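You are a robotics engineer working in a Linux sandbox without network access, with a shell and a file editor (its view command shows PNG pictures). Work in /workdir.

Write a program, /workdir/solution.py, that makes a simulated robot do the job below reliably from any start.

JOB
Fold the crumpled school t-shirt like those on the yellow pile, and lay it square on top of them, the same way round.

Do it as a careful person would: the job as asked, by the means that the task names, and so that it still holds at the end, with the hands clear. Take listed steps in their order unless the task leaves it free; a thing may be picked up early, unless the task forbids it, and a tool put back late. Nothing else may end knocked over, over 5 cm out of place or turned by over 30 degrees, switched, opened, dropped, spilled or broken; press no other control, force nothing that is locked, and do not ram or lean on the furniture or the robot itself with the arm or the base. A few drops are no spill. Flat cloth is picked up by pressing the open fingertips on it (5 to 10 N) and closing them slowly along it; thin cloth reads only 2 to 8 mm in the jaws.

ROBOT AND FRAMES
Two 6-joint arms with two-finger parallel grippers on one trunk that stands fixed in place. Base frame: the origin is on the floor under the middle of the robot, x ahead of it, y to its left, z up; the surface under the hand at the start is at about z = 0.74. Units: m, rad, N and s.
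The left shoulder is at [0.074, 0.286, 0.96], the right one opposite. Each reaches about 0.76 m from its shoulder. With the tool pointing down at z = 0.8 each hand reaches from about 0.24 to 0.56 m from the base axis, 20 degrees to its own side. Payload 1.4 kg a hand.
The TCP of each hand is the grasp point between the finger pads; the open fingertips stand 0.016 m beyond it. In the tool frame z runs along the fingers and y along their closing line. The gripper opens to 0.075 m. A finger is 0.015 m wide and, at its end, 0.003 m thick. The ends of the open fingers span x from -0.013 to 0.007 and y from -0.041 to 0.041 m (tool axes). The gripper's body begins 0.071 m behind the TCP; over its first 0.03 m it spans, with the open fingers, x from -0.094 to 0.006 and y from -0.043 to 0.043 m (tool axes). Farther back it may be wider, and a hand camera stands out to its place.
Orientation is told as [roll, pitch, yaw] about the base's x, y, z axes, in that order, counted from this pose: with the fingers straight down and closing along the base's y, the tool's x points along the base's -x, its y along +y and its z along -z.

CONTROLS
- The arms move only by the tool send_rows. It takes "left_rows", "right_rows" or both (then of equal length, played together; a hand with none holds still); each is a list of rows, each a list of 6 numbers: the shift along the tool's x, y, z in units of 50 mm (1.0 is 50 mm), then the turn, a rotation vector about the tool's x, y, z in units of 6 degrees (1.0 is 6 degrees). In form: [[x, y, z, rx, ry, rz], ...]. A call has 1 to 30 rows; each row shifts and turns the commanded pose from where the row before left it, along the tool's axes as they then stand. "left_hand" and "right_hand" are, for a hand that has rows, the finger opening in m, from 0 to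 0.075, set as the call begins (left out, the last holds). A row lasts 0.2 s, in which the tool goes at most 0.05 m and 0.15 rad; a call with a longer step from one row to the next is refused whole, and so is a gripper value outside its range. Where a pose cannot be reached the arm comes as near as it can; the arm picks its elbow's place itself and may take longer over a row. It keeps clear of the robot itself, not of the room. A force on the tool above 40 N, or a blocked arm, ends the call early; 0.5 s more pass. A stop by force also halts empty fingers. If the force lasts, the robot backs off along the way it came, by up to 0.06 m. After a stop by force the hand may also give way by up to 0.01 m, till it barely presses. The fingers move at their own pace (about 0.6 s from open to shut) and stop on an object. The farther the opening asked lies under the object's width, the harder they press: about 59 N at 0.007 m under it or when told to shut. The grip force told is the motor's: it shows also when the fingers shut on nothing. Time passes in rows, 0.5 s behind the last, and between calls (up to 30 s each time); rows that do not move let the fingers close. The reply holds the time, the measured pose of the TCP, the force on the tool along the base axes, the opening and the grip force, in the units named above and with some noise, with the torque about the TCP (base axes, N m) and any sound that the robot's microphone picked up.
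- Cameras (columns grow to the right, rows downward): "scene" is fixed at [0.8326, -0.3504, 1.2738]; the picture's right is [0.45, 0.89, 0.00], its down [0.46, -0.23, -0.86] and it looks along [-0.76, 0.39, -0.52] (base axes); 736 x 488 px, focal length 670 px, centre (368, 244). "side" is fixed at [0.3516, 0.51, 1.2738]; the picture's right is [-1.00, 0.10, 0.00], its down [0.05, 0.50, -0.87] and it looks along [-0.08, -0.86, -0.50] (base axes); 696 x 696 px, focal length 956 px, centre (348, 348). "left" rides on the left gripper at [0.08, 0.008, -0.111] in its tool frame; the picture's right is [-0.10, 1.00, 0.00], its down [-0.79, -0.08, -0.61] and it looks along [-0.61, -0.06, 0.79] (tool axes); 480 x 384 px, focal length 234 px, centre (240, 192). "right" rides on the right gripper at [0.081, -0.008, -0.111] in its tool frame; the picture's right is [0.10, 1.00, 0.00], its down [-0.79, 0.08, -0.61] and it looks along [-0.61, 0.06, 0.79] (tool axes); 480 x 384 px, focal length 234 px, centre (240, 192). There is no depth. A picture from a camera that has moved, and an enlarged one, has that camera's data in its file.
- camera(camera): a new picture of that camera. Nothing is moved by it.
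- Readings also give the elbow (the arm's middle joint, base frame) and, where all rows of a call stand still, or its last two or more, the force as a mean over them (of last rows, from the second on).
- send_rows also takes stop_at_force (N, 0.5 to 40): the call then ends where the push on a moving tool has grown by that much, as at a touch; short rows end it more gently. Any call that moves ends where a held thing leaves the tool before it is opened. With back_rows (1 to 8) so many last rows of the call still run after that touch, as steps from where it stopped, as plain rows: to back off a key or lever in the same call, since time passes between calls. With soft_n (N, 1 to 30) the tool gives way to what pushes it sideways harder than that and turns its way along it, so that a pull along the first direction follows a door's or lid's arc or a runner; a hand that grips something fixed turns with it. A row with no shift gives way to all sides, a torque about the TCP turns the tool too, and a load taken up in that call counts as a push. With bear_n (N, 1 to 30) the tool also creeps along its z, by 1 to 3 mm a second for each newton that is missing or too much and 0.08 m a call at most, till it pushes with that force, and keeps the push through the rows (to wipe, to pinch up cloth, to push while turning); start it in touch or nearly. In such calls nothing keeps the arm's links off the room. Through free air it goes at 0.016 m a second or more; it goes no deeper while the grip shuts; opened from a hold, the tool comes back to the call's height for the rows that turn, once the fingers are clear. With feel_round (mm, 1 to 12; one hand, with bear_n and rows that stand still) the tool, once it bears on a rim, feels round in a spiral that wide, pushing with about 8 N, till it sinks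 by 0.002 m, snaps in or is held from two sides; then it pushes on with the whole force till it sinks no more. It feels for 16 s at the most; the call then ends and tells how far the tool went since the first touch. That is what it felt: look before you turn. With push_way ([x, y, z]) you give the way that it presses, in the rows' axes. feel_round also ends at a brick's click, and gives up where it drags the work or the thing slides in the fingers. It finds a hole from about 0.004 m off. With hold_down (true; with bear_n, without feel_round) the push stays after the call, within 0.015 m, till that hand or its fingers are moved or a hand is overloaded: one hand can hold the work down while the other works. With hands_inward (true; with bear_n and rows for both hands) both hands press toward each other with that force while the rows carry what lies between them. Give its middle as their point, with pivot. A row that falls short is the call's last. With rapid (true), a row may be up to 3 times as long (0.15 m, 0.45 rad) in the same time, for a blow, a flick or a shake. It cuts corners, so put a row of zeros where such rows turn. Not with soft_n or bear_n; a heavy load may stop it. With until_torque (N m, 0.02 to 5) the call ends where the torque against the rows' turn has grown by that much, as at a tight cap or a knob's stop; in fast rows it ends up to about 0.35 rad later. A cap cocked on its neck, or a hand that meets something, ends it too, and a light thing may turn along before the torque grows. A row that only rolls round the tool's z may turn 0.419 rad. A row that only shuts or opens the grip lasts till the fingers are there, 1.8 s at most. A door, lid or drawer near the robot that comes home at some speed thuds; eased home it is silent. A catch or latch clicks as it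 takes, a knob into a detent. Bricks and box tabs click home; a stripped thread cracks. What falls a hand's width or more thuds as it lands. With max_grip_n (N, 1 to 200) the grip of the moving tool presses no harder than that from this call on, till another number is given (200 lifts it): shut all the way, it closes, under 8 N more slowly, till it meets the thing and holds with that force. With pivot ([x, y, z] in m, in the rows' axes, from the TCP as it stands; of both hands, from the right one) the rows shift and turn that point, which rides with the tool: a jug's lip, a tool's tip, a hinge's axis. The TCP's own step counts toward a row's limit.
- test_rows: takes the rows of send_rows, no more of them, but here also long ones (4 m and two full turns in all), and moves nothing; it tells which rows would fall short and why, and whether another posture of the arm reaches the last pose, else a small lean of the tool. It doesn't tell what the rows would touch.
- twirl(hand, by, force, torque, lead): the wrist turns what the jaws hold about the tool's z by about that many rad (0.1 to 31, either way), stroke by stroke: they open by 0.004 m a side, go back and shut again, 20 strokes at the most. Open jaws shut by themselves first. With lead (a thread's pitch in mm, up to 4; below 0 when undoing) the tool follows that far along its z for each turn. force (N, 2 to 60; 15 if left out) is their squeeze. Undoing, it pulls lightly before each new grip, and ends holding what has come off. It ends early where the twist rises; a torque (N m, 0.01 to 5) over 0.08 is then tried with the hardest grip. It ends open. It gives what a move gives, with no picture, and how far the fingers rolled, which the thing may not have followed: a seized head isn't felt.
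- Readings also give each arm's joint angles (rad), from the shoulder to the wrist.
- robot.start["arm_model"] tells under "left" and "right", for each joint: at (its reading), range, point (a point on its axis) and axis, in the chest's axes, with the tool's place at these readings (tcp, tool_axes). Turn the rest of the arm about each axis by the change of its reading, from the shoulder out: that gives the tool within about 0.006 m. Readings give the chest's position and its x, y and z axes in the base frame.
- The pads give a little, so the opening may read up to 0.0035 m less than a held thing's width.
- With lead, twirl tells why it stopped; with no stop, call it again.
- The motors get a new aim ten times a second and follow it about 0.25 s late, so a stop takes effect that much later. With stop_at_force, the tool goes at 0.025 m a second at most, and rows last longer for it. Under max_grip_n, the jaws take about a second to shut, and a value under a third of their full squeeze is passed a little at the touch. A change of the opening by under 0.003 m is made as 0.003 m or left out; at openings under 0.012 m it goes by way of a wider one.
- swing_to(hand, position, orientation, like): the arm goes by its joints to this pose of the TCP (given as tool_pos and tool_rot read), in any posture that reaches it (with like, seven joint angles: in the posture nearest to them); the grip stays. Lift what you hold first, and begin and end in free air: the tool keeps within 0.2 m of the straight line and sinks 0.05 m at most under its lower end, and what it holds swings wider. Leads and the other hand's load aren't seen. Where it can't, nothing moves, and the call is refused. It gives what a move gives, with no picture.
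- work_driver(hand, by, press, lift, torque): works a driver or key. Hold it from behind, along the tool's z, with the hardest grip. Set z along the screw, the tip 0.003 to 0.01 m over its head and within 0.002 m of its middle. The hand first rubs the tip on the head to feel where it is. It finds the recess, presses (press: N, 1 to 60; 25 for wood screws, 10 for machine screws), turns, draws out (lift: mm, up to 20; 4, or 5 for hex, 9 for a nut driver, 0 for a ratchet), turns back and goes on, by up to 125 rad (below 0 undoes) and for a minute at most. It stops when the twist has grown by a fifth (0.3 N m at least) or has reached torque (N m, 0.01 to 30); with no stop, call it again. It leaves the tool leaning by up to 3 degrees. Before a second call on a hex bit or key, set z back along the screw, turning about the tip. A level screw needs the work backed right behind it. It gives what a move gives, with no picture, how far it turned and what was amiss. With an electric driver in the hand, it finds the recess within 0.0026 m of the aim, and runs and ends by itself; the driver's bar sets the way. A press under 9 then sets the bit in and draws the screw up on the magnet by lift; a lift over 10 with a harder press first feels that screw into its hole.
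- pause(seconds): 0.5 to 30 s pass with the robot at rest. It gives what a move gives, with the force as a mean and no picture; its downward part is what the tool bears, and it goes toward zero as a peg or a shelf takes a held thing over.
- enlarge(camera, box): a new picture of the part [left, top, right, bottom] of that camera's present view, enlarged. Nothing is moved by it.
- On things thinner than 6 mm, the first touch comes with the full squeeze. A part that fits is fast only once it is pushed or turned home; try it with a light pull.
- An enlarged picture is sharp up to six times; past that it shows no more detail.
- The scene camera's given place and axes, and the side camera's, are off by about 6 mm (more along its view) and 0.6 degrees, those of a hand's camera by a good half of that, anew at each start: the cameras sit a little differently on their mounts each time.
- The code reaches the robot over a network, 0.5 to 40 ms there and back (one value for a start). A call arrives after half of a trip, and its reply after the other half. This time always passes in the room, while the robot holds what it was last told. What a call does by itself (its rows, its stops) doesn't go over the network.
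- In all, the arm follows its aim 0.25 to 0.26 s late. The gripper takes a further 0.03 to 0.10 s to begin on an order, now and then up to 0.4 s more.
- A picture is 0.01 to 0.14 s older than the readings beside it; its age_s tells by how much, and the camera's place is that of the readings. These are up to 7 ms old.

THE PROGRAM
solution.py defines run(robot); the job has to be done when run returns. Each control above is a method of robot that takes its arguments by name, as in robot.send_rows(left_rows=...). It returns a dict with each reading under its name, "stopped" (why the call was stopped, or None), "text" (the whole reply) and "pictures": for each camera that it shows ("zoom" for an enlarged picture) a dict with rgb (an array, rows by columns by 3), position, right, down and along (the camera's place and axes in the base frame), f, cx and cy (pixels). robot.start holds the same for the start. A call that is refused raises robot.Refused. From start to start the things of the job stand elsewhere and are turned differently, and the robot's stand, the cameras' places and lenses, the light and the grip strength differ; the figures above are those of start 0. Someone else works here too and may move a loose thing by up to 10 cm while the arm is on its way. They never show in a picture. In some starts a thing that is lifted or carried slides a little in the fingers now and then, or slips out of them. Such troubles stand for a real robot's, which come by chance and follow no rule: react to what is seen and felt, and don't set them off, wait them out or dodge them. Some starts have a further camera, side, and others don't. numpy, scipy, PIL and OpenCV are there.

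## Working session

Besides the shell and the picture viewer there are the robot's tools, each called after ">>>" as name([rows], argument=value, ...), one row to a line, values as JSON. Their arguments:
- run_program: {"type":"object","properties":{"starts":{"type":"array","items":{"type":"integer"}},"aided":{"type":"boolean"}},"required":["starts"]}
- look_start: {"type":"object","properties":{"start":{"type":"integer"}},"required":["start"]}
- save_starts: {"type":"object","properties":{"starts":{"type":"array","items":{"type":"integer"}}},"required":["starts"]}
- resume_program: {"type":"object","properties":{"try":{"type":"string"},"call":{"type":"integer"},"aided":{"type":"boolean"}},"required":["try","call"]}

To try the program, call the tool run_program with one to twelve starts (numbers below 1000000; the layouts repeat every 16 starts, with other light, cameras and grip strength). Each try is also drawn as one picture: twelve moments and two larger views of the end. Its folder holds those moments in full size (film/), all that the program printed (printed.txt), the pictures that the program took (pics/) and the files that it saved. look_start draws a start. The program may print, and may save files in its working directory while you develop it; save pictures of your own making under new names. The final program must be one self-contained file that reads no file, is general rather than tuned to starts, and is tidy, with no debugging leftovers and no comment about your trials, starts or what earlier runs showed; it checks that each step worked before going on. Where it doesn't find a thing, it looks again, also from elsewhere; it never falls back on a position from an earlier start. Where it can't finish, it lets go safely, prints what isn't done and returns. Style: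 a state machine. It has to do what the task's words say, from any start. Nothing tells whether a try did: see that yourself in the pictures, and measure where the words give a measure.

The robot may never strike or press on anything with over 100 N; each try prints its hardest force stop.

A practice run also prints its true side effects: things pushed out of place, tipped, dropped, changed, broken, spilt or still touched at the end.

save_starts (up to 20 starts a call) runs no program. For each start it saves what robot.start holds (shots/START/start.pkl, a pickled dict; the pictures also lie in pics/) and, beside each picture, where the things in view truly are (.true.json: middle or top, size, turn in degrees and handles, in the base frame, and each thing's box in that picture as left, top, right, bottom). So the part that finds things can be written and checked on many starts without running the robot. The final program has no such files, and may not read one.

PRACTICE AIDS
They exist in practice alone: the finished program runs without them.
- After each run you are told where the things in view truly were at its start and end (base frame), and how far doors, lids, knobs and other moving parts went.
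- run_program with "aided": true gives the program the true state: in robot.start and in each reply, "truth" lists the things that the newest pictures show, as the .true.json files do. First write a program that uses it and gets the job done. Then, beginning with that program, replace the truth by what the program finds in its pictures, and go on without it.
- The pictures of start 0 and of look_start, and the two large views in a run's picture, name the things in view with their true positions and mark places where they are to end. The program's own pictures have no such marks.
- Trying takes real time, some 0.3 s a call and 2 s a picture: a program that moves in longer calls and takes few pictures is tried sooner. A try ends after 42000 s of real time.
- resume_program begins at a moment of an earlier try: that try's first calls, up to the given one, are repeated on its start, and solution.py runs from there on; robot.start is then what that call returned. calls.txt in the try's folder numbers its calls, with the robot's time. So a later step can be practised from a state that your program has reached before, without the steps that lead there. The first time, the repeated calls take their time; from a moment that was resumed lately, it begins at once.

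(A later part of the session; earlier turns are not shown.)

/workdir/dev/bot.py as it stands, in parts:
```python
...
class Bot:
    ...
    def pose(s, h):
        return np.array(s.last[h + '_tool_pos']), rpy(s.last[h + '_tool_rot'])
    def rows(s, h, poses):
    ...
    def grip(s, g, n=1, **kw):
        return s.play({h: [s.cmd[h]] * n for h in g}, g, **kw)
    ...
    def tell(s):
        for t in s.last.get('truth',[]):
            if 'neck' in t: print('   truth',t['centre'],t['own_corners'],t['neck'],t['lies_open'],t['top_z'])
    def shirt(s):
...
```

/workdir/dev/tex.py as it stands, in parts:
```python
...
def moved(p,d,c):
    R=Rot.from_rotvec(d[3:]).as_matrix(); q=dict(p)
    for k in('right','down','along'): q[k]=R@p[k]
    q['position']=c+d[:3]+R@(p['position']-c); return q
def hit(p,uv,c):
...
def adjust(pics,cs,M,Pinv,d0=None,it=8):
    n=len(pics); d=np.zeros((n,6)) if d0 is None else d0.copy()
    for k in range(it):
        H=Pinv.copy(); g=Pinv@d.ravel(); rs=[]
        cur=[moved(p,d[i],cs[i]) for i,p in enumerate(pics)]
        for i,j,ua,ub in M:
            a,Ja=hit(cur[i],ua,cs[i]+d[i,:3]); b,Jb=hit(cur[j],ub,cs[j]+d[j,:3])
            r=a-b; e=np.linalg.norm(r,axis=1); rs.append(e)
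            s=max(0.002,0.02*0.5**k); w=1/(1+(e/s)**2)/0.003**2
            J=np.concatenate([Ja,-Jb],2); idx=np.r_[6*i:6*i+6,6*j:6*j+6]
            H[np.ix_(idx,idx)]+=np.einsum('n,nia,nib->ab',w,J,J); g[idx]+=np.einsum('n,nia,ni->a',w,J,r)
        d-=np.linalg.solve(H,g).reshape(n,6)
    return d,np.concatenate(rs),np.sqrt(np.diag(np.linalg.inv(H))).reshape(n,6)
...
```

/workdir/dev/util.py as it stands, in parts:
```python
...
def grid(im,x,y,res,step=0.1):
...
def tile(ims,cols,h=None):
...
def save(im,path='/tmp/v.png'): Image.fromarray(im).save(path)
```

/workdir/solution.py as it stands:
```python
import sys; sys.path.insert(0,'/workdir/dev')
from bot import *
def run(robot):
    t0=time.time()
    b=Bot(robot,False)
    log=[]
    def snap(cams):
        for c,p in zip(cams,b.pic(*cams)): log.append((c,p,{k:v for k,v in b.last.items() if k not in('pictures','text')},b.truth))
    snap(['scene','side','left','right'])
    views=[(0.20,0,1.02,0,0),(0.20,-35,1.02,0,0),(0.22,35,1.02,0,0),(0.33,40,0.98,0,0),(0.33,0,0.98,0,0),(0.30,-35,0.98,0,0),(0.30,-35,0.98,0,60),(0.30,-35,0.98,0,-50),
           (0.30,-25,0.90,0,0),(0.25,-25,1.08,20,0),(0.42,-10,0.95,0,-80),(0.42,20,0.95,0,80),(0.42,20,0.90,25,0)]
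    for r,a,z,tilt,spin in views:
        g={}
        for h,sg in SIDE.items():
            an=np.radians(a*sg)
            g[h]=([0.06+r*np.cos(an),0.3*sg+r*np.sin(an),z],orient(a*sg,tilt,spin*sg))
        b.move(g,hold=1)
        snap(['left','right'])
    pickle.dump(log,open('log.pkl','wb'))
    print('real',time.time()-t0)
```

View /tmp/v.png

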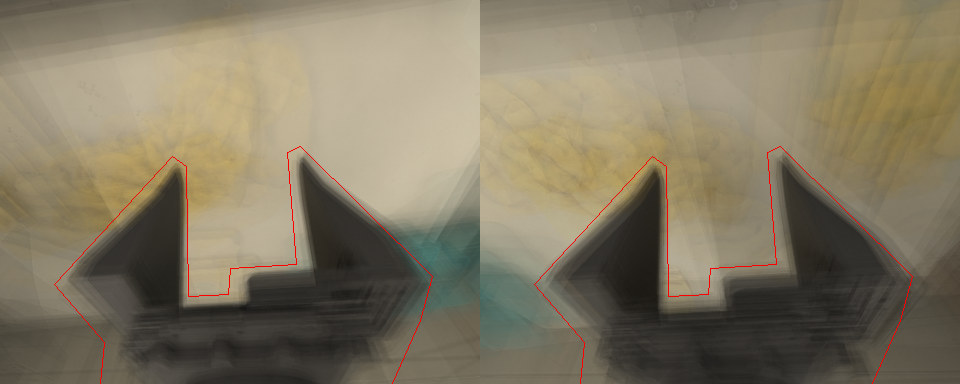

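```bash
mkdir -p /workdir/dev/src; cd /workdir/dev; cat > src/10_arm.py <<'E'
import cv2
import numpy as np
from scipy import ndimage
from scipy.spatial.transform import Rotation, Slerp

# ---------------------------------------------------------------- the arms

TABLE = 0.74
SIDE = {'left': 1.0, 'right': -1.0}
OTHER = {'left': 'right', 'right': 'left'}
UP = np.array([0.0, 0.0, 1.0])
DOWN = np.diag([-1.0, 1.0, -1.0])
UPPER, FORE, FORE_BEND, WRIST, HAND, HAND_OFFSET = 0.264, 0.2522, 0.240, 0.0739, 0.1665, 0.0436
LIMITS = np.array([[-2.0, -1.536, 0.0, -1.536, -1.536, -2.059], [2.0, 2.059, 2.75, 1.536, 1.536, 2.059]])
FINGERTIP = np.array([-0.003, 0.0, 0.016])
HAND_CAMERA = np.array([0.08, 0.0, -0.111])
SHELF = np.array([[-0.15, -0.44, 0.80], [0.16, 0.44, 0.865]])
OPEN = 0.075
# Spheres (tool axes, radius) that enclose the gripper and its camera.
GRIPPER_BALLS = np.array([[-0.004, 0, -0.004, 0.016], [-0.015, 0, -0.035, 0.028], [-0.022, 0.022, -0.08, 0.032],
                          [-0.022, -0.022, -0.08, 0.032], [-0.068, 0.022, -0.078, 0.03], [-0.068, -0.022, -0.078, 0.03],
                          [-0.044, 0, -0.125, 0.04], [0.03, 0, -0.118, 0.016], [0.083, 0, -0.116, 0.024]])
# Spread of the arm's errors: six joint zeros, the camera's mount, the give of four joints under load.
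ERROR_SPREAD = np.r_[np.radians([1.2, 1.2, 1.2, 2.5, 2.5, 2.5]), [0.003] * 3, np.radians([0.35] * 3),
                     np.radians([0.15, 0.15, 0.5, 0.5])]


def unit(v):
    v = np.asarray(v, float)
    return v / np.maximum(np.linalg.norm(v, axis=-1, keepdims=True), 1e-9)


def dot(a, b):
    return (a * b).sum(-1)


def heading(angle):
    return np.stack([np.cos(angle), np.sin(angle)], -1)


def bearing(v):
    return np.arctan2(v[..., 1], v[..., 0])


def across(v):
    return np.stack([-v[..., 1], v[..., 0]], -1)


def wrap(angle, period=2 * np.pi):
    return (angle + period / 2) % period - period / 2


def at(xy, z):
    xy = np.asarray(xy, float)[..., :2]
    return np.concatenate([xy, np.broadcast_to(np.asarray(z, float), xy.shape[:-1])[..., None]], -1)


def turn(vector):
    vector = np.asarray(vector, float)
    return Rotation.from_rotvec(vector.reshape(-1, 3)).as_matrix().reshape(vector.shape + (3,))


def shoulder_axis(hand):
    return np.array([0.06, 0.3 * SIDE[hand], 0.96])


def posed(yaw, lean=(0.0, 0.0)):
    """Fingers down and turned by yaw, then swung by the length of lean towards its direction."""
    yaw = np.asarray(yaw, float)
    return turn(at(-across(np.asarray(lean, float)), 0.0)) @ turn(yaw[..., None] * UP) @ DOWN


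def forward(hand, q):
    """Tool place and axes for joint angles, with the joints' places and axes."""
    out, side = at(heading(q[..., 0]), 0.0), at(across(heading(q[..., 0])), 0.0)

    def link(angle):
        return np.sin(angle)[..., None] * out + np.cos(angle)[..., None] * UP

    pitch = q[..., 1:4].sum(-1)
    base = shoulder_axis(hand) + 0 * out
    shoulder = base + 0.02 * out
    elbow = shoulder + UPPER * link(q[..., 1])
    wrist = elbow + FORE * link(q[..., 1] + q[..., 2] - FORE_BEND)
    centre = wrist + WRIST * link(pitch)
    hinge = link(pitch + np.pi / 2)
    z = np.cos(q[..., 4:5]) * link(pitch) + np.sin(q[..., 4:5]) * side
    x = np.cos(q[..., 5:6]) * hinge + np.sin(q[..., 5:6]) * np.cross(z, hinge)
    places = np.stack([base, shoulder, elbow, wrist, centre, centre], -2)
    axes = np.stack([UP + 0 * out, side, side, side, hinge, z], -2)
    return centre + HAND * z + HAND_OFFSET * x, np.stack([x, np.cross(z, x), z], -1), places, axes


def inverse(hand, p, R):
    """Joint angles for a tool pose, and how far they stay inside the arm's range."""
    x, z = R[..., 0], R[..., 2]
    w = p - HAND * z - HAND_OFFSET * x - shoulder_axis(hand)
    swing = bearing(w)
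    out, side = at(heading(swing), 0.0), at(across(heading(swing)), 0.0)
    pitch = wrap(np.arctan2(dot(z, out), z[..., 2]) - 2.2) + 2.2
    r = np.hypot(w[..., 0], w[..., 1]) - 0.02 - WRIST * np.sin(pitch)
    h = w[..., 2] - WRIST * np.cos(pitch)
    span = np.hypot(r, h)
    bend = np.arccos(np.clip((span ** 2 - UPPER ** 2 - FORE ** 2) / (2 * UPPER * FORE), -1, 1))
    shoulder = np.arctan2(r, h) - np.arctan2(FORE * np.sin(bend), UPPER + FORE * np.cos(bend))
    hinge = np.cos(pitch)[..., None] * out - np.sin(pitch)[..., None] * UP
    q = np.stack([swing, shoulder, bend + FORE_BEND, pitch - shoulder - bend - FORE_BEND,
                  np.arcsin(np.clip(dot(z, side), -1, 1)), np.arctan2(dot(np.cross(hinge, x), z), dot(hinge, x))], -1)
    inside = np.minimum(q - LIMITS[0], LIMITS[1] - q).min(-1)
    return q, np.minimum(inside, 10 * (UPPER + FORE - span))


def balls(hand, q):
    """Centres and radii of spheres that enclose the arm; the gripper's come first."""
    p, R, places, axes = forward(hand, q)
    shoulder, elbow, wrist, centre = (places[..., k, :] for k in (1, 2, 3, 4))
    links = [centre, centre - 0.05 * axes[..., 4, :], (wrist + centre) / 2]
    links += [wrist + (elbow - wrist) * s for s in np.linspace(0, 1, 6)]
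    links += [elbow + (shoulder - elbow) * s for s in np.linspace(0.2, 1.3, 6)]
    gripper = p[..., None, :] + np.einsum('...ij,kj->...ki', R, GRIPPER_BALLS[:, :3])
    return (np.concatenate([gripper, np.stack(links, -2)], -2),
            np.r_[GRIPPER_BALLS[:, 3], [0.043] * 3, [0.048] * 6, [0.04] * 6])


def gap_between(one, two):
    distance = np.linalg.norm(one[0][..., :, None, :] - two[0][..., None, :, :], axis=-1)
    return (distance - one[1][:, None] - two[1]).min((-1, -2))


def own_gap(hand, q):
    """Least distance of the hand from the shelf, the mast, the table and its own upper arm."""
    centres, radii = balls(hand, q)
    near, size = centres[..., :12, :], radii[:12]
    shelf = np.linalg.norm(np.maximum(np.maximum(SHELF[0] - near, near - SHELF[1]), 0), axis=-1) - size
    mast = np.linalg.norm(centres[..., :2] - [-0.03, 0.0], axis=-1) - radii - 0.03
    table = near[..., 2:, 2] - size[2:] - TABLE
    arm = gap_between((centres[..., :9, :], radii[:9]), (centres[..., 15:, :], radii[15:]))
    return np.minimum(np.minimum(shelf.min(-1), mast.min(-1)), np.minimum(table.min(-1), arm))


def error_basis(hand, p, R):
    """How each of the arm's errors shifts and turns the tool (or its camera) at a pose as read."""
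    _, _, places, axes = forward(hand, inverse(hand, p, R)[0])
    joints = np.concatenate([np.cross(axes, p[..., None, :] - places), axes], -1)
    tool = np.swapaxes(R, -1, -2)
    mount = np.concatenate([np.concatenate([tool, 0 * tool], -1),
                            np.concatenate([np.cross(tool, -(R @ HAND_CAMERA)[..., None, :]), tool], -1)], -2)
    shoulder, elbow, wrist, centre = (places[..., k, :] for k in (1, 2, 3, 4))
    loads = [(1.2, (shoulder + elbow) / 2, 1), (1.0, (elbow + wrist) / 2, 2), (0.45, wrist, 2), (0.4, centre, 3),
             (0.8, centre + 0.07 * R[..., 2], 5)]
    torque = sum(dot(axes, np.cross(place[..., None, :] - places, -9.81 * mass * UP)) * (np.arange(6) <= last)
                 for mass, place, last in loads)
    return np.swapaxes(np.concatenate([joints, mount, (joints * torque[..., None])[..., 1:5, :]], -2), -1, -2)


class Arm:
    """One arm: its commanded pose, and the map between poses as read and true fingertip poses."""

    def __init__(self, hand, reading):
        self.hand = hand
        self.errors = np.zeros(len(ERROR_SPREAD))
        self.note(reading)
        self.aim = self.read
        self.unsure = True
        self.holding = False

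    def note(self, reading):
        angles = reading[self.hand + '_tool_rot']
        self.read = np.array(reading[self.hand + '_tool_pos']), Rotation.from_euler('xyz', angles).as_matrix() @ DOWN
        self.width = reading[self.hand + '_width']

    def _offset(self, p, R):
        errors = self.errors.copy()
        errors[6:12] = 0
        return error_basis(self.hand, p, R) @ errors

    def true(self, p, R):
        d = self._offset(p, R)
        R = turn(d[..., 3:]) @ R
        return p + d[..., :3] + R @ FINGERTIP, R

    def command(self, tip, R):
        p = tip - R @ FINGERTIP
        aim = p, R
        for _ in range(2):
            d = self._offset(*aim)
            aim = p - d[..., :3], turn(-d[..., 3:]) @ R
        return aim

    def solve(self, tip, R):
        """Joint angles for true fingertip poses and their slack: below zero a pose cannot be taken."""
        tip, R = np.broadcast_arrays(tip[..., None], R)
        q, inside = inverse(self.hand, *self.command(tip[..., 0], R))
        return q, np.minimum(inside - 0.05, 10 * own_gap(self.hand, q))

    @property
    def pose(self):
        return self.true(*self.aim)

    @property
    def tip(self):
        return self.true(*self.read)[0]

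    @property
    def joints(self):
        return inverse(self.hand, *self.aim)[0]

    @property
    def balls(self):
        return balls(self.hand, self.joints)

    def lean_for(self, tips, yaws):
        """Tool axes along a path with the least outward lean that reaches it, and the path's slack."""
        leans = np.radians(np.arange(0, 95, 5))
        outward = unit(tips[:, :2] - shoulder_axis(self.hand)[:2])
        R = posed(np.asarray(yaws)[:, None] + 0 * leans, outward[:, None] * leans[:, None])
        slack = self.solve(tips[:, None], R)[1]
        best = np.argmax(np.minimum(slack, 0.02) - 0.001 * leans, 1)
        rows = np.arange(len(tips))
        return R[rows, best], slack[rows, best].min()
E
cat > src/20_sight.py <<'E'

# ---------------------------------------------------------------- pictures and maps

# The open gripper in the left hand's picture, in focal lengths from the centre; mirrored for the right.
GRIPPER_OUTLINE = (np.array([(172, 154), (188, 164), (190, 294), (228, 292), (230, 266), (294, 262), (285, 152),
                             (301, 144), (440, 272), (424, 320), (396, 420), (98, 420), (102, 342), (50, 284)])
                   - [240, 192]) / 233.6


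def disc(radius):
    size = 2 * int(round(radius)) + 1
    return cv2.getStructuringElement(cv2.MORPH_ELLIPSE, (size, size))


def grown(mask, radius):
    """The mask widened by so many cells, or narrowed for a radius below zero."""
    change = cv2.dilate if radius > 0 else cv2.erode
    return change(mask.astype(np.uint8), disc(abs(radius))) > 0


def blur(image, sigma):
    return cv2.GaussianBlur(image.astype(np.float32), (0, 0), sigma)


class Grid:
    """Square cells over a part of the table; rows run along x and columns along y."""

    def __init__(self, low, high, cell):
        self.low, self.cell = np.array(low, float), cell
        self.shape = tuple(np.ceil((np.array(high) - self.low) / cell).astype(int))
        self.xy = self.place(np.moveaxis(np.indices(self.shape), 0, -1))

    def place(self, index):
        return self.low + np.asarray(index) * self.cell

    def index(self, xy):
        return (np.asarray(xy)[..., :2] - self.low) / self.cell

    def sample(self, layer, xy, order=1):
        return ndimage.map_coordinates(layer.astype(np.float32), np.moveaxis(self.index(xy), -1, 0), order=order)

    def fill(self, polygon):
        mask = np.zeros(self.shape, np.uint8)
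        cv2.fillPoly(mask, [np.round(self.index(polygon)[:, ::-1] * 16).astype(np.int32)], 1, shift=4)
        return mask > 0

    def outline(self, mask):
        contours = cv2.findContours(mask.astype(np.uint8), cv2.RETR_EXTERNAL, cv2.CHAIN_APPROX_NONE)[0]
        return self.place(max(contours, key=cv2.contourArea)[:, 0, ::-1])


class View:
    """A hand camera's picture, with the pixels that show cloth and those that the robot hides."""

    def __init__(self, hand, picture, arms):
        self.hand, self.read = hand, arms[hand].read
        self.rgb = np.asarray(picture['rgb'])
        self.f, self.centre = picture['f'], np.array([picture['cx'], picture['cy']]) - 0.5
        self.given = np.array(picture['position']), np.array([picture[k] for k in ('right', 'down', 'along')])
        self.basis = error_basis(hand, *self.read)
        self.correct(self.basis @ arms[hand].errors)
        self.clear = self._unhidden(arms[OTHER[hand]])
        self._classify()

    def correct(self, offset):
        self.offset = offset
        R = turn(offset[3:])
        self.pivot = self.read[0] + offset[:3]
        self.position, self.axes = self.pivot + R @ (self.given[0] - self.read[0]), self.given[1] @ R.T

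    def project(self, points):
        local = (points - self.position) @ self.axes.T
        depth = np.maximum(local[..., 2:], 1e-3)
        return self.centre + self.f * local[..., :2] / depth

    def ground(self, pixels, z=TABLE):
        rays = at((pixels - self.centre) / self.f, 1.0) @ self.axes
        return self.position + rays * (z - self.position[2]) / rays[..., 2:]

    def flat(self, layer, grid, z=TABLE):
        pixels = self.project(at(grid.xy, z)).astype(np.float32)
        return cv2.remap(layer.astype(np.float32), pixels, None, cv2.INTER_LINEAR)

    def _unhidden(self, other):
        hidden = np.zeros(self.rgb.shape[:2], np.uint8)
        outline = self.centre + self.f * GRIPPER_OUTLINE * [SIDE[self.hand], 1]
        cv2.fillPoly(hidden, [outline.astype(np.int32)], 1)
        centres, radii = balls(other.hand, inverse(other.hand, *other.read)[0])
        ring = at(heading(np.linspace(0, 2 * np.pi, 12, endpoint=False)), 0.0)
        shell = np.r_[ring, np.roll(ring, 1, 1), np.roll(ring, 2, 1)]
        solids = [centre + shell * (radius + 0.012) for centre, radius in zip(centres, radii)]
        solids.append(np.stack(np.meshgrid(*np.linspace(*SHELF, 12).T), -1).reshape(-1, 3))
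        for points in solids:
            points = points[(points - self.position) @ self.axes[2] > 0.03]
            if len(points) > 2:
                cv2.fillConvexPoly(hidden, cv2.convexHull(self.project(points).astype(np.int32)), 1)
        hidden[[0, -1]] = hidden[:, [0, -1]] = 1
        return hidden == 0

    def _classify(self):
        colour = blur(self.rgb, 0.7) + 2
        light = colour.mean(-1)
        pale = self.clear & (colour.min(-1) > 0.55 * colour.max(-1))
        pale = pale if pale.sum() > 500 else self.clear | True
        bright = pale & (light >= np.percentile(light[pale], 70))
        self.colour = colour / np.median(colour[bright], 0)
        red, green, blue = np.moveaxis(self.colour, -1, 0)
        self.light = self.colour.mean(-1)
        self.pale = self.colour.min(-1) > 0.72 * self.colour.max(-1)
        self.badge = (green > 1.12 * red) & (blue < 0.8 * green) & (blue < 1.45 * red)
        self.cloth = self.badge | (blue < 0.66 * np.minimum(red, green)) & (green > 0.66 * red) & (self.light > 0.06)

    def grain(self, grid):
        """The faint mottling of the bare table, seen from above, and where it was seen."""
        bare = self.clear & ~grown(self.cloth, 5)
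        bare &= grown(grown(self.pale & (self.light > 0.62), 3), -7)
        seen = (self.flat(bare, grid) > 0.99).astype(np.float32)
        level = self.flat(np.log(self.rgb.mean(-1) + 3), grid) * seen
        wide = blur(seen, 6) + 1e-6
        fine = (blur(level, 1.2) / (blur(seen, 1.2) + 1e-6) - blur(level, 6) / wide) * seen
        return np.clip((fine - blur(fine, 6) / wide) * seen, -0.03, 0.03), seen


def match_grain(one, two, half=14, reach=24):
    """Cells of two views that show the same patch of the table."""
    box, pairs = (2 * half, 2 * half), []
    usable = (cv2.blur(one[1], box) > 0.8) & (cv2.blur(two[1], box) > 0.5)
    edge = half + reach
    usable[:edge] = usable[-edge:] = usable[:, :edge] = usable[:, -edge:] = False
    for i, j in np.argwhere(usable[::half, ::half]) * half:
        patch = one[0][i - half:i + half, j - half:j + half]
        if (np.abs(patch) > 0.0299).mean() > 0.03:
            continue
        score = cv2.matchTemplate(two[0][i - edge:i + edge, j - edge:j + edge], patch, cv2.TM_CCORR_NORMED)
        _, best, _, (u, v) = cv2.minMaxLoc(score)
        if best > 0.55 and 0 < min(u, v) and max(u, v) < 2 * reach:
            before, after = score[[v - 1, v], [u, u - 1]], score[[v + 1, v], [u, u + 1]]
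            shift = np.array([v, u]) - reach + 0.5 * (before - after) / (before + after - 2 * best - 1e-9)
            pairs.append([i, j, i + shift[0], j + shift[1]])
    if len(pairs) < 4:
        return np.zeros((0, 4))
    pairs = np.array(pairs) - 0.5
    model, agreed = cv2.estimateAffinePartial2D(pairs[:, :2].copy(), pairs[:, 2:].copy(), ransacReprojThreshold=2.5)
    if model is None or agreed.sum() < 4:
        return np.zeros((0, 4))
    return pairs[agreed[:, 0] > 0]


def ground_with_slope(view, pixels):
    """Where pixels meet the table, and how that changes with the view's offset."""
    points = view.ground(pixels)
    rays = points - view.position
    slide = np.concatenate([np.broadcast_to(np.eye(2), (len(points), 2, 2)), -(rays[:, :2] / rays[:, 2:])[..., None]], 2)
    swing = np.swapaxes(np.cross(np.eye(3), (points - view.pivot)[:, None]), 1, 2)
    return points[:, :2], np.concatenate([slide, slide @ swing], 2)


def calibrate(views, arms, grid):
    """Fit both arms' errors so that all views agree on the table; returns the table points they agree on."""
    count = len(ERROR_SPREAD)
    basis = np.zeros((6 * len(views), 2 * count))
    for k, view in enumerate(views):
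        first = count * (view.hand == 'right')
        basis[6 * k:6 * k + 6, first:first + count] = view.basis
    spread = np.tile(ERROR_SPREAD, 2) ** 2
    play = np.tile([0.001] * 3 + [0.0025] * 3, len(views)) ** 2
    prior = np.linalg.inv(basis * spread @ basis.T + np.diag(play))
    offsets = np.concatenate([view.offset for view in views])
    for _ in range(2):
        grains = [view.grain(grid) for view in views]
        links = []
        for i, j in zip(*np.triu_indices(len(views), 1)):
            pairs = match_grain(grains[i], grains[j])
            if len(pairs):
                links.append((i, j, views[i].project(at(grid.place(pairs[:, :2]), TABLE)),
                              views[j].project(at(grid.place(pairs[:, 2:]), TABLE))))
        for step in range(8):
            normal, pull, agreed = prior.copy(), prior @ offsets, [np.zeros((0, 2))]
            for i, j, one, two in links:
                (a, slope_a), (b, slope_b) = ground_with_slope(views[i], one), ground_with_slope(views[j], two)
                miss = np.linalg.norm(a - b, axis=1)
                weight = 1 / (1 + (miss / max(0.002, 0.02 * 0.5 ** step)) ** 2) / 0.003 ** 2
                slope, rows = np.concatenate([slope_a, -slope_b], 2), np.r_[6 * i:6 * i + 6, 6 * j:6 * j + 6]
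                normal[np.ix_(rows, rows)] += np.einsum('n,nia,nib->ab', weight, slope, slope)
                pull[rows] += np.einsum('n,nia,ni->a', weight, slope, a - b)
                agreed.append(a[miss < 0.003] if np.median(miss) < 0.003 else a[:0])
            offsets = offsets - np.linalg.solve(normal, pull)
            for view, offset in zip(views, offsets.reshape(-1, 6)):
                view.correct(offset)
    errors = spread * (basis.T @ prior @ offsets)
    arms['left'].errors, arms['right'].errors = errors[:count], errors[count:]
    return np.concatenate(agreed)


class Map:
    """What several views show at one height, seen from above: cloth is what all of them take for cloth."""

    def __init__(self, views, grid, z=TABLE + 0.004):
        self.grid, self.views = grid, views
        self.seen = np.zeros(grid.shape, bool)
        bare, best = np.zeros(grid.shape, bool), np.zeros(grid.shape)
        self.colour, self.badge = np.zeros(grid.shape + (3,), np.float32), np.zeros(grid.shape, bool)
        for view in views:
            rays = at(grid.xy, z) - view.position
            quality = rays[..., 2] ** 2 / dot(rays, rays) * (view.flat(view.clear, grid, z) > 0.99)
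            seen = quality > 0.12
            self.seen |= seen
            bare |= seen & (view.flat(view.cloth, grid, z) < 0.5)
            better = seen & (quality > best)
            best[better] = quality[better]
            self.colour[better] = view.flat(view.colour, grid, z)[better]
            self.badge |= seen & (view.flat(view.badge, grid, z) > 0.5)
        self.cloth = grown(grown(self.seen & ~bare, -1), 1)
        self.badge &= self.cloth

    def blobs(self, least=0.006):
        labels, count = ndimage.label(grown(self.cloth, 1))
        masks = [ndimage.binary_fill_holes(self.cloth & (labels == k + 1)) for k in range(count)
                 if (labels == k + 1).sum() * self.grid.cell ** 2 > least]
        return sorted(masks, key=np.sum, reverse=True)
E
cat > src/30_move.py <<'E'

# ---------------------------------------------------------------- moving


class Setback(Exception):
    """A step did not work out; the job lets go and takes stock anew."""


class Hands:
    """Moves both arms along true fingertip poses and takes their pictures."""

    def __init__(self, robot):
        self.robot = robot
        self.arms = {hand: Arm(hand, robot.start) for hand in SIDE}
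        self.lookouts = {}

    def __getitem__(self, hand):
        return self.arms[hand]

    def send(self, aims, grip=None, touching=False, **options):
        """Play commanded poses, one a row, and check that whatever was held still is."""
        length = len(next(iter(aims.values()))[0])
        for first in range(0, length, 30):
            call = dict(options)
            for hand, (places, axes) in aims.items():
                arm = self.arms[hand]
                p = np.r_[[arm.aim[0]], places[first:first + 30]]
                R = np.r_[[arm.aim[1]], axes[first:first + 30]]
                shifts = np.einsum('nji,nj->ni', R[:-1], np.diff(p, axis=0)) / 0.05
                turns = Rotation.from_matrix(np.swapaxes(R[:-1], 1, 2) @ R[1:]).as_rotvec() / np.radians(6)
                call[hand + '_rows'] = np.hstack([shifts, turns]).tolist()
                if grip and hand in grip:
                    call[hand + '_hand'] = float(grip[hand])
                    arm.holding &= grip[hand] == 0
                arm.aim = p[-1], R[-1]
            reply = self.robot.send_rows(**call)
            for hand, arm in self.arms.items():
                arm.note(reply)
                if hand in aims:
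                    self._follow(arm, reply, touching)
            self.trace_call(call, reply)  # DEV
            if any(arm.holding and arm.width < 0.0006 for arm in self.arms.values()):
                raise Setback('the shirt slipped from the fingers')
            if reply['stopped'] and 'stop_at_force' not in options:
                raise Setback('a move was stopped: %s' % reply['stopped'])
            if reply['stopped']:
                return True
        return False

    @staticmethod
    def _follow(arm, reply, touching):
        """Keep the commanded pose in step with the robot's, which a stop or a push shifts."""
        cut_short = reply['stopped'] or any(key.startswith(arm.hand + ' hand out of reach') for key in reply)
        if touching and not cut_short:
            arm.unsure = True
            return
        share = 1.0 if cut_short or arm.unsure else 0.4
        lag = Rotation.from_matrix(arm.read[1] @ arm.aim[1].T).as_rotvec()
        arm.aim = arm.aim[0] + share * (arm.read[0] - arm.aim[0]), turn(share * lag) @ arm.aim[1]
        arm.unsure = bool(cut_short)

    def play(self, aims, step=0.048, swing=0.145, hold=0, **options):
        """Follow commanded poses, equally many for each hand, at an even pace."""
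        paths, costs = {}, []
        for hand, (places, axes) in aims.items():
            aim = self.arms[hand].aim
            paths[hand] = places, turns = np.r_[[aim[0]], places], Rotation.from_matrix(np.r_[[aim[1]], axes])
            costs += [np.linalg.norm(np.diff(places, axis=0), axis=1) / step,
                      (turns[:-1].inv() * turns[1:]).magnitude() / swing]
        clock = np.r_[0, np.cumsum(np.max(costs, 0) + 1e-6)]
        ticks = np.r_[np.linspace(0, clock[-1], int(np.ceil(clock[-1])) + 1)[1:], [clock[-1]] * hold]
        return self.send({hand: (np.stack([np.interp(ticks, clock, column) for column in places.T], -1),
                                 Slerp(clock, turns)(ticks).as_matrix())
                          for hand, (places, turns) in paths.items()}, **options)

    def glide(self, paths, **options):
        """Follow true fingertip poses."""
        return self.play({hand: self.arms[hand].command(np.reshape(tips, (-1, 3)), np.reshape(axes, (-1, 3, 3)))
                          for hand, (tips, axes) in paths.items()}, **options)

    def shift(self, moves, **options):
        """Shift hands without turning them."""
        return self.play({hand: ((self.arms[hand].aim[0] + move)[None], self.arms[hand].aim[1][None])
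                          for hand, move in moves.items()}, **options)

    def stay(self, hands, rows=1, **options):
        return self.send({hand: tuple(np.repeat(part[None], rows, 0) for part in self.arms[hand].aim)
                          for hand in hands}, **options)

    def carry(self, routes, yaws=None, **options):
        """Take the fingertips through points, leaning the tools as far as the reach asks and turning them to yaws."""
        paths = {}
        for hand, points in routes.items():
            arm = self.arms[hand]
            tip, R = arm.pose
            points = np.r_[[tip], np.reshape(points, (-1, 3))]
            marks = np.linspace(0, len(points) - 1, 4 * len(points) - 3)[1:]
            tips = np.stack([np.interp(marks, np.arange(len(points)), column) for column in points.T], -1)
            outward = bearing(tips - shoulder_axis(hand))
            spin = wrap(yaw_of(R) - bearing(tip - shoulder_axis(hand)))
            goal = wrap((yaws or {}).get(hand, yaw_of(R)) - outward[-1])
            spins = np.clip(np.linspace(spin, goal, len(tips) + 1)[1:], -1.75, 1.75)
            paths[hand] = tips, arm.lean_for(tips, outward + spins)[0]
        return self.glide(paths, **options)

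    def travel(self, goals, **options):
        """Go by the joints to joint angles, through free air and clear of the other arm."""
        shares = np.linspace(0, 1, 17)[1:, None]
        ways = {hand: self.arms[hand].joints + shares * (q - self.arms[hand].joints) for hand, q in goals.items()}
        bodies = [balls(hand, ways[hand]) if hand in ways else self.arms[hand].balls for hand in SIDE]
        present = gap_between(self.arms['left'].balls, self.arms['right'].balls)
        gaps = gap_between(*bodies)
        if gaps[:-1].min() < min(0.01, present - 0.003, gaps[-1] - 0.003):
            self.trace('travel conflict', gaps.round(3))  # DEV
            self.stand_aside([hand for hand in SIDE if not self.arms[hand].holding])
            for hand, q in goals.items():
                self._swing({hand: q}, **options)
        else:
            self._swing(goals, **options)

    def _swing(self, goals, **options):
        aims = {}
        for hand, q in goals.items():
            start = self.arms[hand].joints
            places, axes = forward(hand, start + np.linspace(0, 1, 13)[1:, None] * (q - start))[:2]
            places[:, 2] = np.maximum(places[:, 2], min(self.arms[hand].aim[0][2], places[-1, 2]))
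            aims[hand] = places, axes
        self.play(aims, step=0.07, swing=0.26, rapid=True, **options)

    def stand_aside(self, hands):
        """Park empty hands high up before their own shoulders."""
        self.rise(hands)
        self._swing({hand: np.array([0.15 * SIDE[hand], 0.0, 1.75, 1.35, 0.0, 0.0]) for hand in hands})

    def rise(self, hands, height=TABLE + 0.11, **options):
        """Lift hands straight out of the cloth."""
        low = [hand for hand in hands if self.arms[hand].pose[0][2] < height - 0.01]
        if low:
            self.shift({hand: UP * (height - self.arms[hand].pose[0][2]) for hand in low}, **options)

    def let_go(self, hands, opening=0.03):
        self.stay(hands, grip={hand: opening for hand in hands}, touching=True)
        self.rise(hands)

    def view(self, hand):
        return View(hand, self.robot.camera(camera=hand)['pictures'][hand], self.arms)

    def _lookouts(self, hand):
        """Many high postures of an arm, with the place and axes of its camera."""
        if hand not in self.lookouts:
            q = np.random.default_rng(0).uniform([-1.1, -0.5, 0.6, 0.9, -0.6, -1.95], [1.1, 0.9, 1.9, 1.46, 0.6, 1.95],
                                                 (9000, 6))
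            p, R = forward(hand, q)[:2]
            good = (p[:, 2] > TABLE + 0.2) & (R[:, 2, 2] < -0.7) & (own_gap(hand, q) > 0.02) & (np.abs(p[:, 1]) < 0.66)
            side = SIDE[hand]
            axes = np.array([[-0.1 * side, 0.995, 0], [-0.785, -0.079 * side, -0.615], [-0.612, -0.061 * side, 0.789]])
            self.lookouts[hand] = q[good], p[good] + R[good] @ HAND_CAMERA, axes @ np.swapaxes(R[good], 1, 2)
        return self.lookouts[hand]

    def _best_lookout(self, hand, points, known, other):
        """The posture whose picture adds the most to what is known of these points."""
        q, places, axes = self._lookouts(hand)
        rays = points - places[:, None]
        local = rays @ np.swapaxes(axes, 1, 2)
        cells = np.clip(local[..., :2] / np.maximum(local[..., 2:], 1e-3) * [SIDE[hand], 1] * 50 + 60, 0, 119).astype(int)
        clear = np.zeros((120, 120), np.uint8)
        clear[23:98, 13:108] = 1
        cv2.fillPoly(clear, [(GRIPPER_OUTLINE * 50 + 60).astype(np.int32)], 0)
        quality = grown(clear, -3)[cells[..., 1], cells[..., 0]] * (0.4 - 0.6 * unit(rays)[..., 2] ** 3)
        effort = np.abs(q - self.arms[hand].joints).max(1)
        order = np.argsort(0.03 * effort - np.maximum(quality - known, 0).mean(1))[:150]
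        ways, room = unit(rays[order]), other[0] - places[order, None]
        hidden = (np.linalg.norm(np.cross(ways[:, :, None], room[:, None]), axis=-1) < other[1] + 0.015).any(-1)
        quality = quality[order] * ~hidden
        score = np.maximum(quality - known, 0).mean(1) - 0.03 * effort[order]
        score += 10 * np.minimum(gap_between(balls(hand, q[order]), other) - 0.04, 0)
        return q[order[np.argmax(score)]], quality[np.argmax(score)]

    def look(self, points, hands=tuple(SIDE), rounds=3, share=0.97):
        """Views from empty hands that together show these points."""
        self.rise(hands)
        known, views = np.zeros(len(points)), []
        for _ in range(rounds):
            goals, expected = {}, known
            for hand in sorted(hands, key=lambda name: -SIDE[name] * points[:, 1].mean()):
                other = OTHER[hand]
                if other in goals:
                    body = balls(other, goals[other])
                elif other in hands:
                    body = balls(other, np.array([0.15 * SIDE[other], 0.0, 1.75, 1.35, 0.0, 0.0]))
                else:
                    body = self.arms[other].balls
                goals[hand], quality = self._best_lookout(hand, points, 0.8 * expected, body)
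                expected = np.maximum(expected, quality)
            self.travel(goals, grip={hand: OPEN for hand in hands}, hold=1)
            for hand in hands:
                view = self.view(hand)
                views.append(view)
                shown = ndimage.map_coordinates(view.clear, view.project(points)[:, ::-1].T, order=0)
                known = np.maximum(known, shown * (0.4 - 0.6 * unit(points - view.position)[:, 2] ** 3))
            if (known > 0.45).mean() >= share:
                break
        return views

    def pinch_poses(self, hand, spot, closing=None, z=TABLE, slant=0.0):
        """Tool axes that reach a spot with both fingertips level, the best first, and their costs."""
        yaws = np.radians(np.arange(0, 360, 15)) + (0 if closing is None else bearing(closing))
        yaws, leans = (a.ravel() for a in np.meshgrid(yaws, np.radians(np.arange(-45, 46, 5))))
        R = posed(yaws, heading(yaws) * leans[:, None])
        q, slack = self.arms[hand].solve(at(spot, z), R)
        slack = np.minimum(slack, self.arms[hand].solve(at(spot, z + 0.07), R)[1])
        cost = leans ** 2 * 2 + 0.1 * q[:, 5] ** 2
        if closing is not None:
            cost += wrap(yaws + np.pi / 2 - bearing(closing), np.pi) ** 2 / max(slant, 1e-3) ** 2
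        order = np.argsort(cost)
        order = order[(slack[order] > 0) & (cost[order] < 20)]
        return R[order], q[order], cost[order]

    def pinch(self, grasps, opening=0.04, force=6, z=TABLE, top=0.025):
        """Press open fingertips on the cloth at each (spot, axes) and close them along it."""
        self.rise(list(grasps))
        above = {hand: self.arms[hand].solve(at(spot, z + 0.07), R)[0] for hand, (spot, R) in grasps.items()}
        self.travel(above, grip={hand: opening for hand in grasps})
        self.glide({hand: ([at(spot, z + top), at(spot, z + 0.007)], [R, R]) for hand, (spot, R) in grasps.items()},
                   step=0.025, touching=True)
        for hand, (spot, R) in grasps.items():
            way = (R.T @ -UP).tolist()
            self.stay([hand], 3, bear_n=force, push_way=way, touching=True)
            self.stay([hand], 3, grip={hand: 0.0}, bear_n=force, push_way=way, touching=True)
            arm = self.arms[hand]
            arm.aim = at(arm.aim[0], arm.read[0][2] - 0.001 * force), arm.aim[1]
            arm.holding = arm.width > 0.0008
        if not all(self.arms[hand].holding for hand in grasps):
            raise Setback('the fingers shut on nothing')


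def yaw_of(R):
    """The yaw of tool axes once their lean is taken out."""
    axis = np.cross(R[:, 2], -UP)
    upright = turn(unit(axis) * np.arctan2(np.linalg.norm(axis), -R[2, 2])) @ R
    return bearing(-upright[:, 0])
E
cat > devhooks.py <<'E'
import time, pickle, os, numpy as np, cv2
from PIL import Image
np.set_printoptions(precision=3, suppress=True, linewidth=220)
class Link:
    """counts calls, keeps the newest truth"""
    def __init__(s, robot, n=0):
        s.robot=robot; s.start=robot.start; s.Refused=robot.Refused; s.n=n; s.truth=None; s.t=robot.start.get('time',0); s.t0=time.time()
    def __getattr__(s,name):
        if name.startswith('__'): raise AttributeError(name)
        f=getattr(s.robot,name)
        def g(**k):
            t=time.time(); r=f(**k); s.n+=1; s.real=time.time()-t
            s.dt=r.get('time',s.t)-s.t; s.t=r.get('time',s.t)
            for x in r.get('truth') or []:
                if 'neck' in x: s.truth=x
            return r
        return g
def log(*a):
    with open('log.txt','a') as f: print(*a,file=f)
def trace(self,*a):
    r=getattr(self,'robot',None) or self.hands.robot
    log(f'[{r.n} {r.t:.0f}s {time.time()-r.t0:.0f}]',*a)
def trace_call(self,call,reply):
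    r=self.robot
    notes=[(k,v) for k,v in reply.items() if isinstance(v,str) and k!='text']
    s=' | '.join(f"{h[0]} n{len(call[h+'_rows'])} tip{self.arms[h].tip} lag{((self.arms[h].read[0]-self.arms[h].aim[0])*1000).round(0)} F{reply[h+'_force']} w{reply[h+'_width']}" for h in ('left','right') if h+'_rows' in call)
    log(f'   {r.n} {r.t:.1f}s dt{r.dt:.1f} real{r.real:.0f}',s,[k for k in call if not k.endswith('_rows')],notes or '')
def picture(chart,marks=(),mask=None,lines=()):
    im=np.clip(chart.colour*215,0,255).astype('u1'); g=chart.grid
    im=np.ascontiguousarray(im)
    m=chart.cloth if mask is None else mask
    cs=cv2.findContours(m.astype('u1'),cv2.RETR_LIST,cv2.CHAIN_APPROX_NONE)[0]
    cv2.drawContours(im,cs,-1,(255,255,255),1)
    for L,c in lines: cv2.polylines(im,[np.round(g.index(L)[:,::-1]).astype('i4')],True,c,1)
    for p,c in marks: cv2.circle(im,tuple(int(v) for v in g.index(p)[::-1]),3,c,-1)
    return np.ascontiguousarray(im[::-1,::-1])
def keep(self,name,chart,marks=(),mask=None,lines=()):
    r=self.hands.robot; marks=[(p,(255,0,255)) for p in marks]; t=r.truth
    if t:
        marks+=[(p,c) for p,c in zip(t['own_corners']+[t['neck']],[(255,0,0),(255,90,0),(0,0,255),(0,160,255),(0,0,0)])]
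        trace(self,name,'truth',t['own_corners'],t['neck'],t['lies_open'],t['top_z'])
    im=picture(chart,marks,mask,lines)
    cv2.putText(im,f'{os.path.basename(os.getcwd()).split("start")[-1]}:{r.n} {name}',(3,13),0,0.45,(0,255,0),1)
    Image.fromarray(im).save(f'm{r.n:04d}_{name}.png')
    views=[{k:v for k,v in w.__dict__.items() if k in('hand','read','rgb','f','centre','given','offset','position','axes','pivot','basis')}|{'clear':np.packbits(w.clear)} for w in chart.views]
    pickle.dump(dict(views=views,low=chart.grid.low,shape=chart.grid.shape,cell=chart.grid.cell,truth=t),open(f'm{r.n:04d}_{name}.pkl','wb'))
def install(ns):
    ns['Hands'].trace=trace; ns['Hands'].trace_call=trace_call; ns['Job'].trace=trace; ns['Job'].keep=keep
E
cat > build.py <<'E'
#!/usr/bin/env python3
"""build.py [final] [exp.py]: concatenates src into solution.py"""
import sys,glob,re
src=''.join(open(f).read().rstrip('\n')+'\n\n' for f in sorted(glob.glob('/workdir/dev/src/*.py'))).rstrip('\n')+'\n'
if 'final' in sys.argv:
    src=''.join(l for l in src.splitlines(True) if not l.rstrip().endswith('# DEV'))
else:
    src+="\nimport sys; sys.path.insert(0,'/workdir/dev')\nimport devhooks; devhooks.install(globals())\n"
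    for a in sys.argv[1:]: src+=open(a).read()
open('/workdir/solution.py','w').write(src)
compile(src,'solution.py','exec')
E
```

```text
(no output)
```

```bash
cd /workdir; ls; ls dev dev/src
```

```text
dev
pics
runs
shots
solution.py
start0
dev:
__pycache__
bot.py
build.py
devhooks.py
kin.py
show.py
src
tex.py
util.py

dev/src:
10_arm.py
20_sight.py
30_move.py
```

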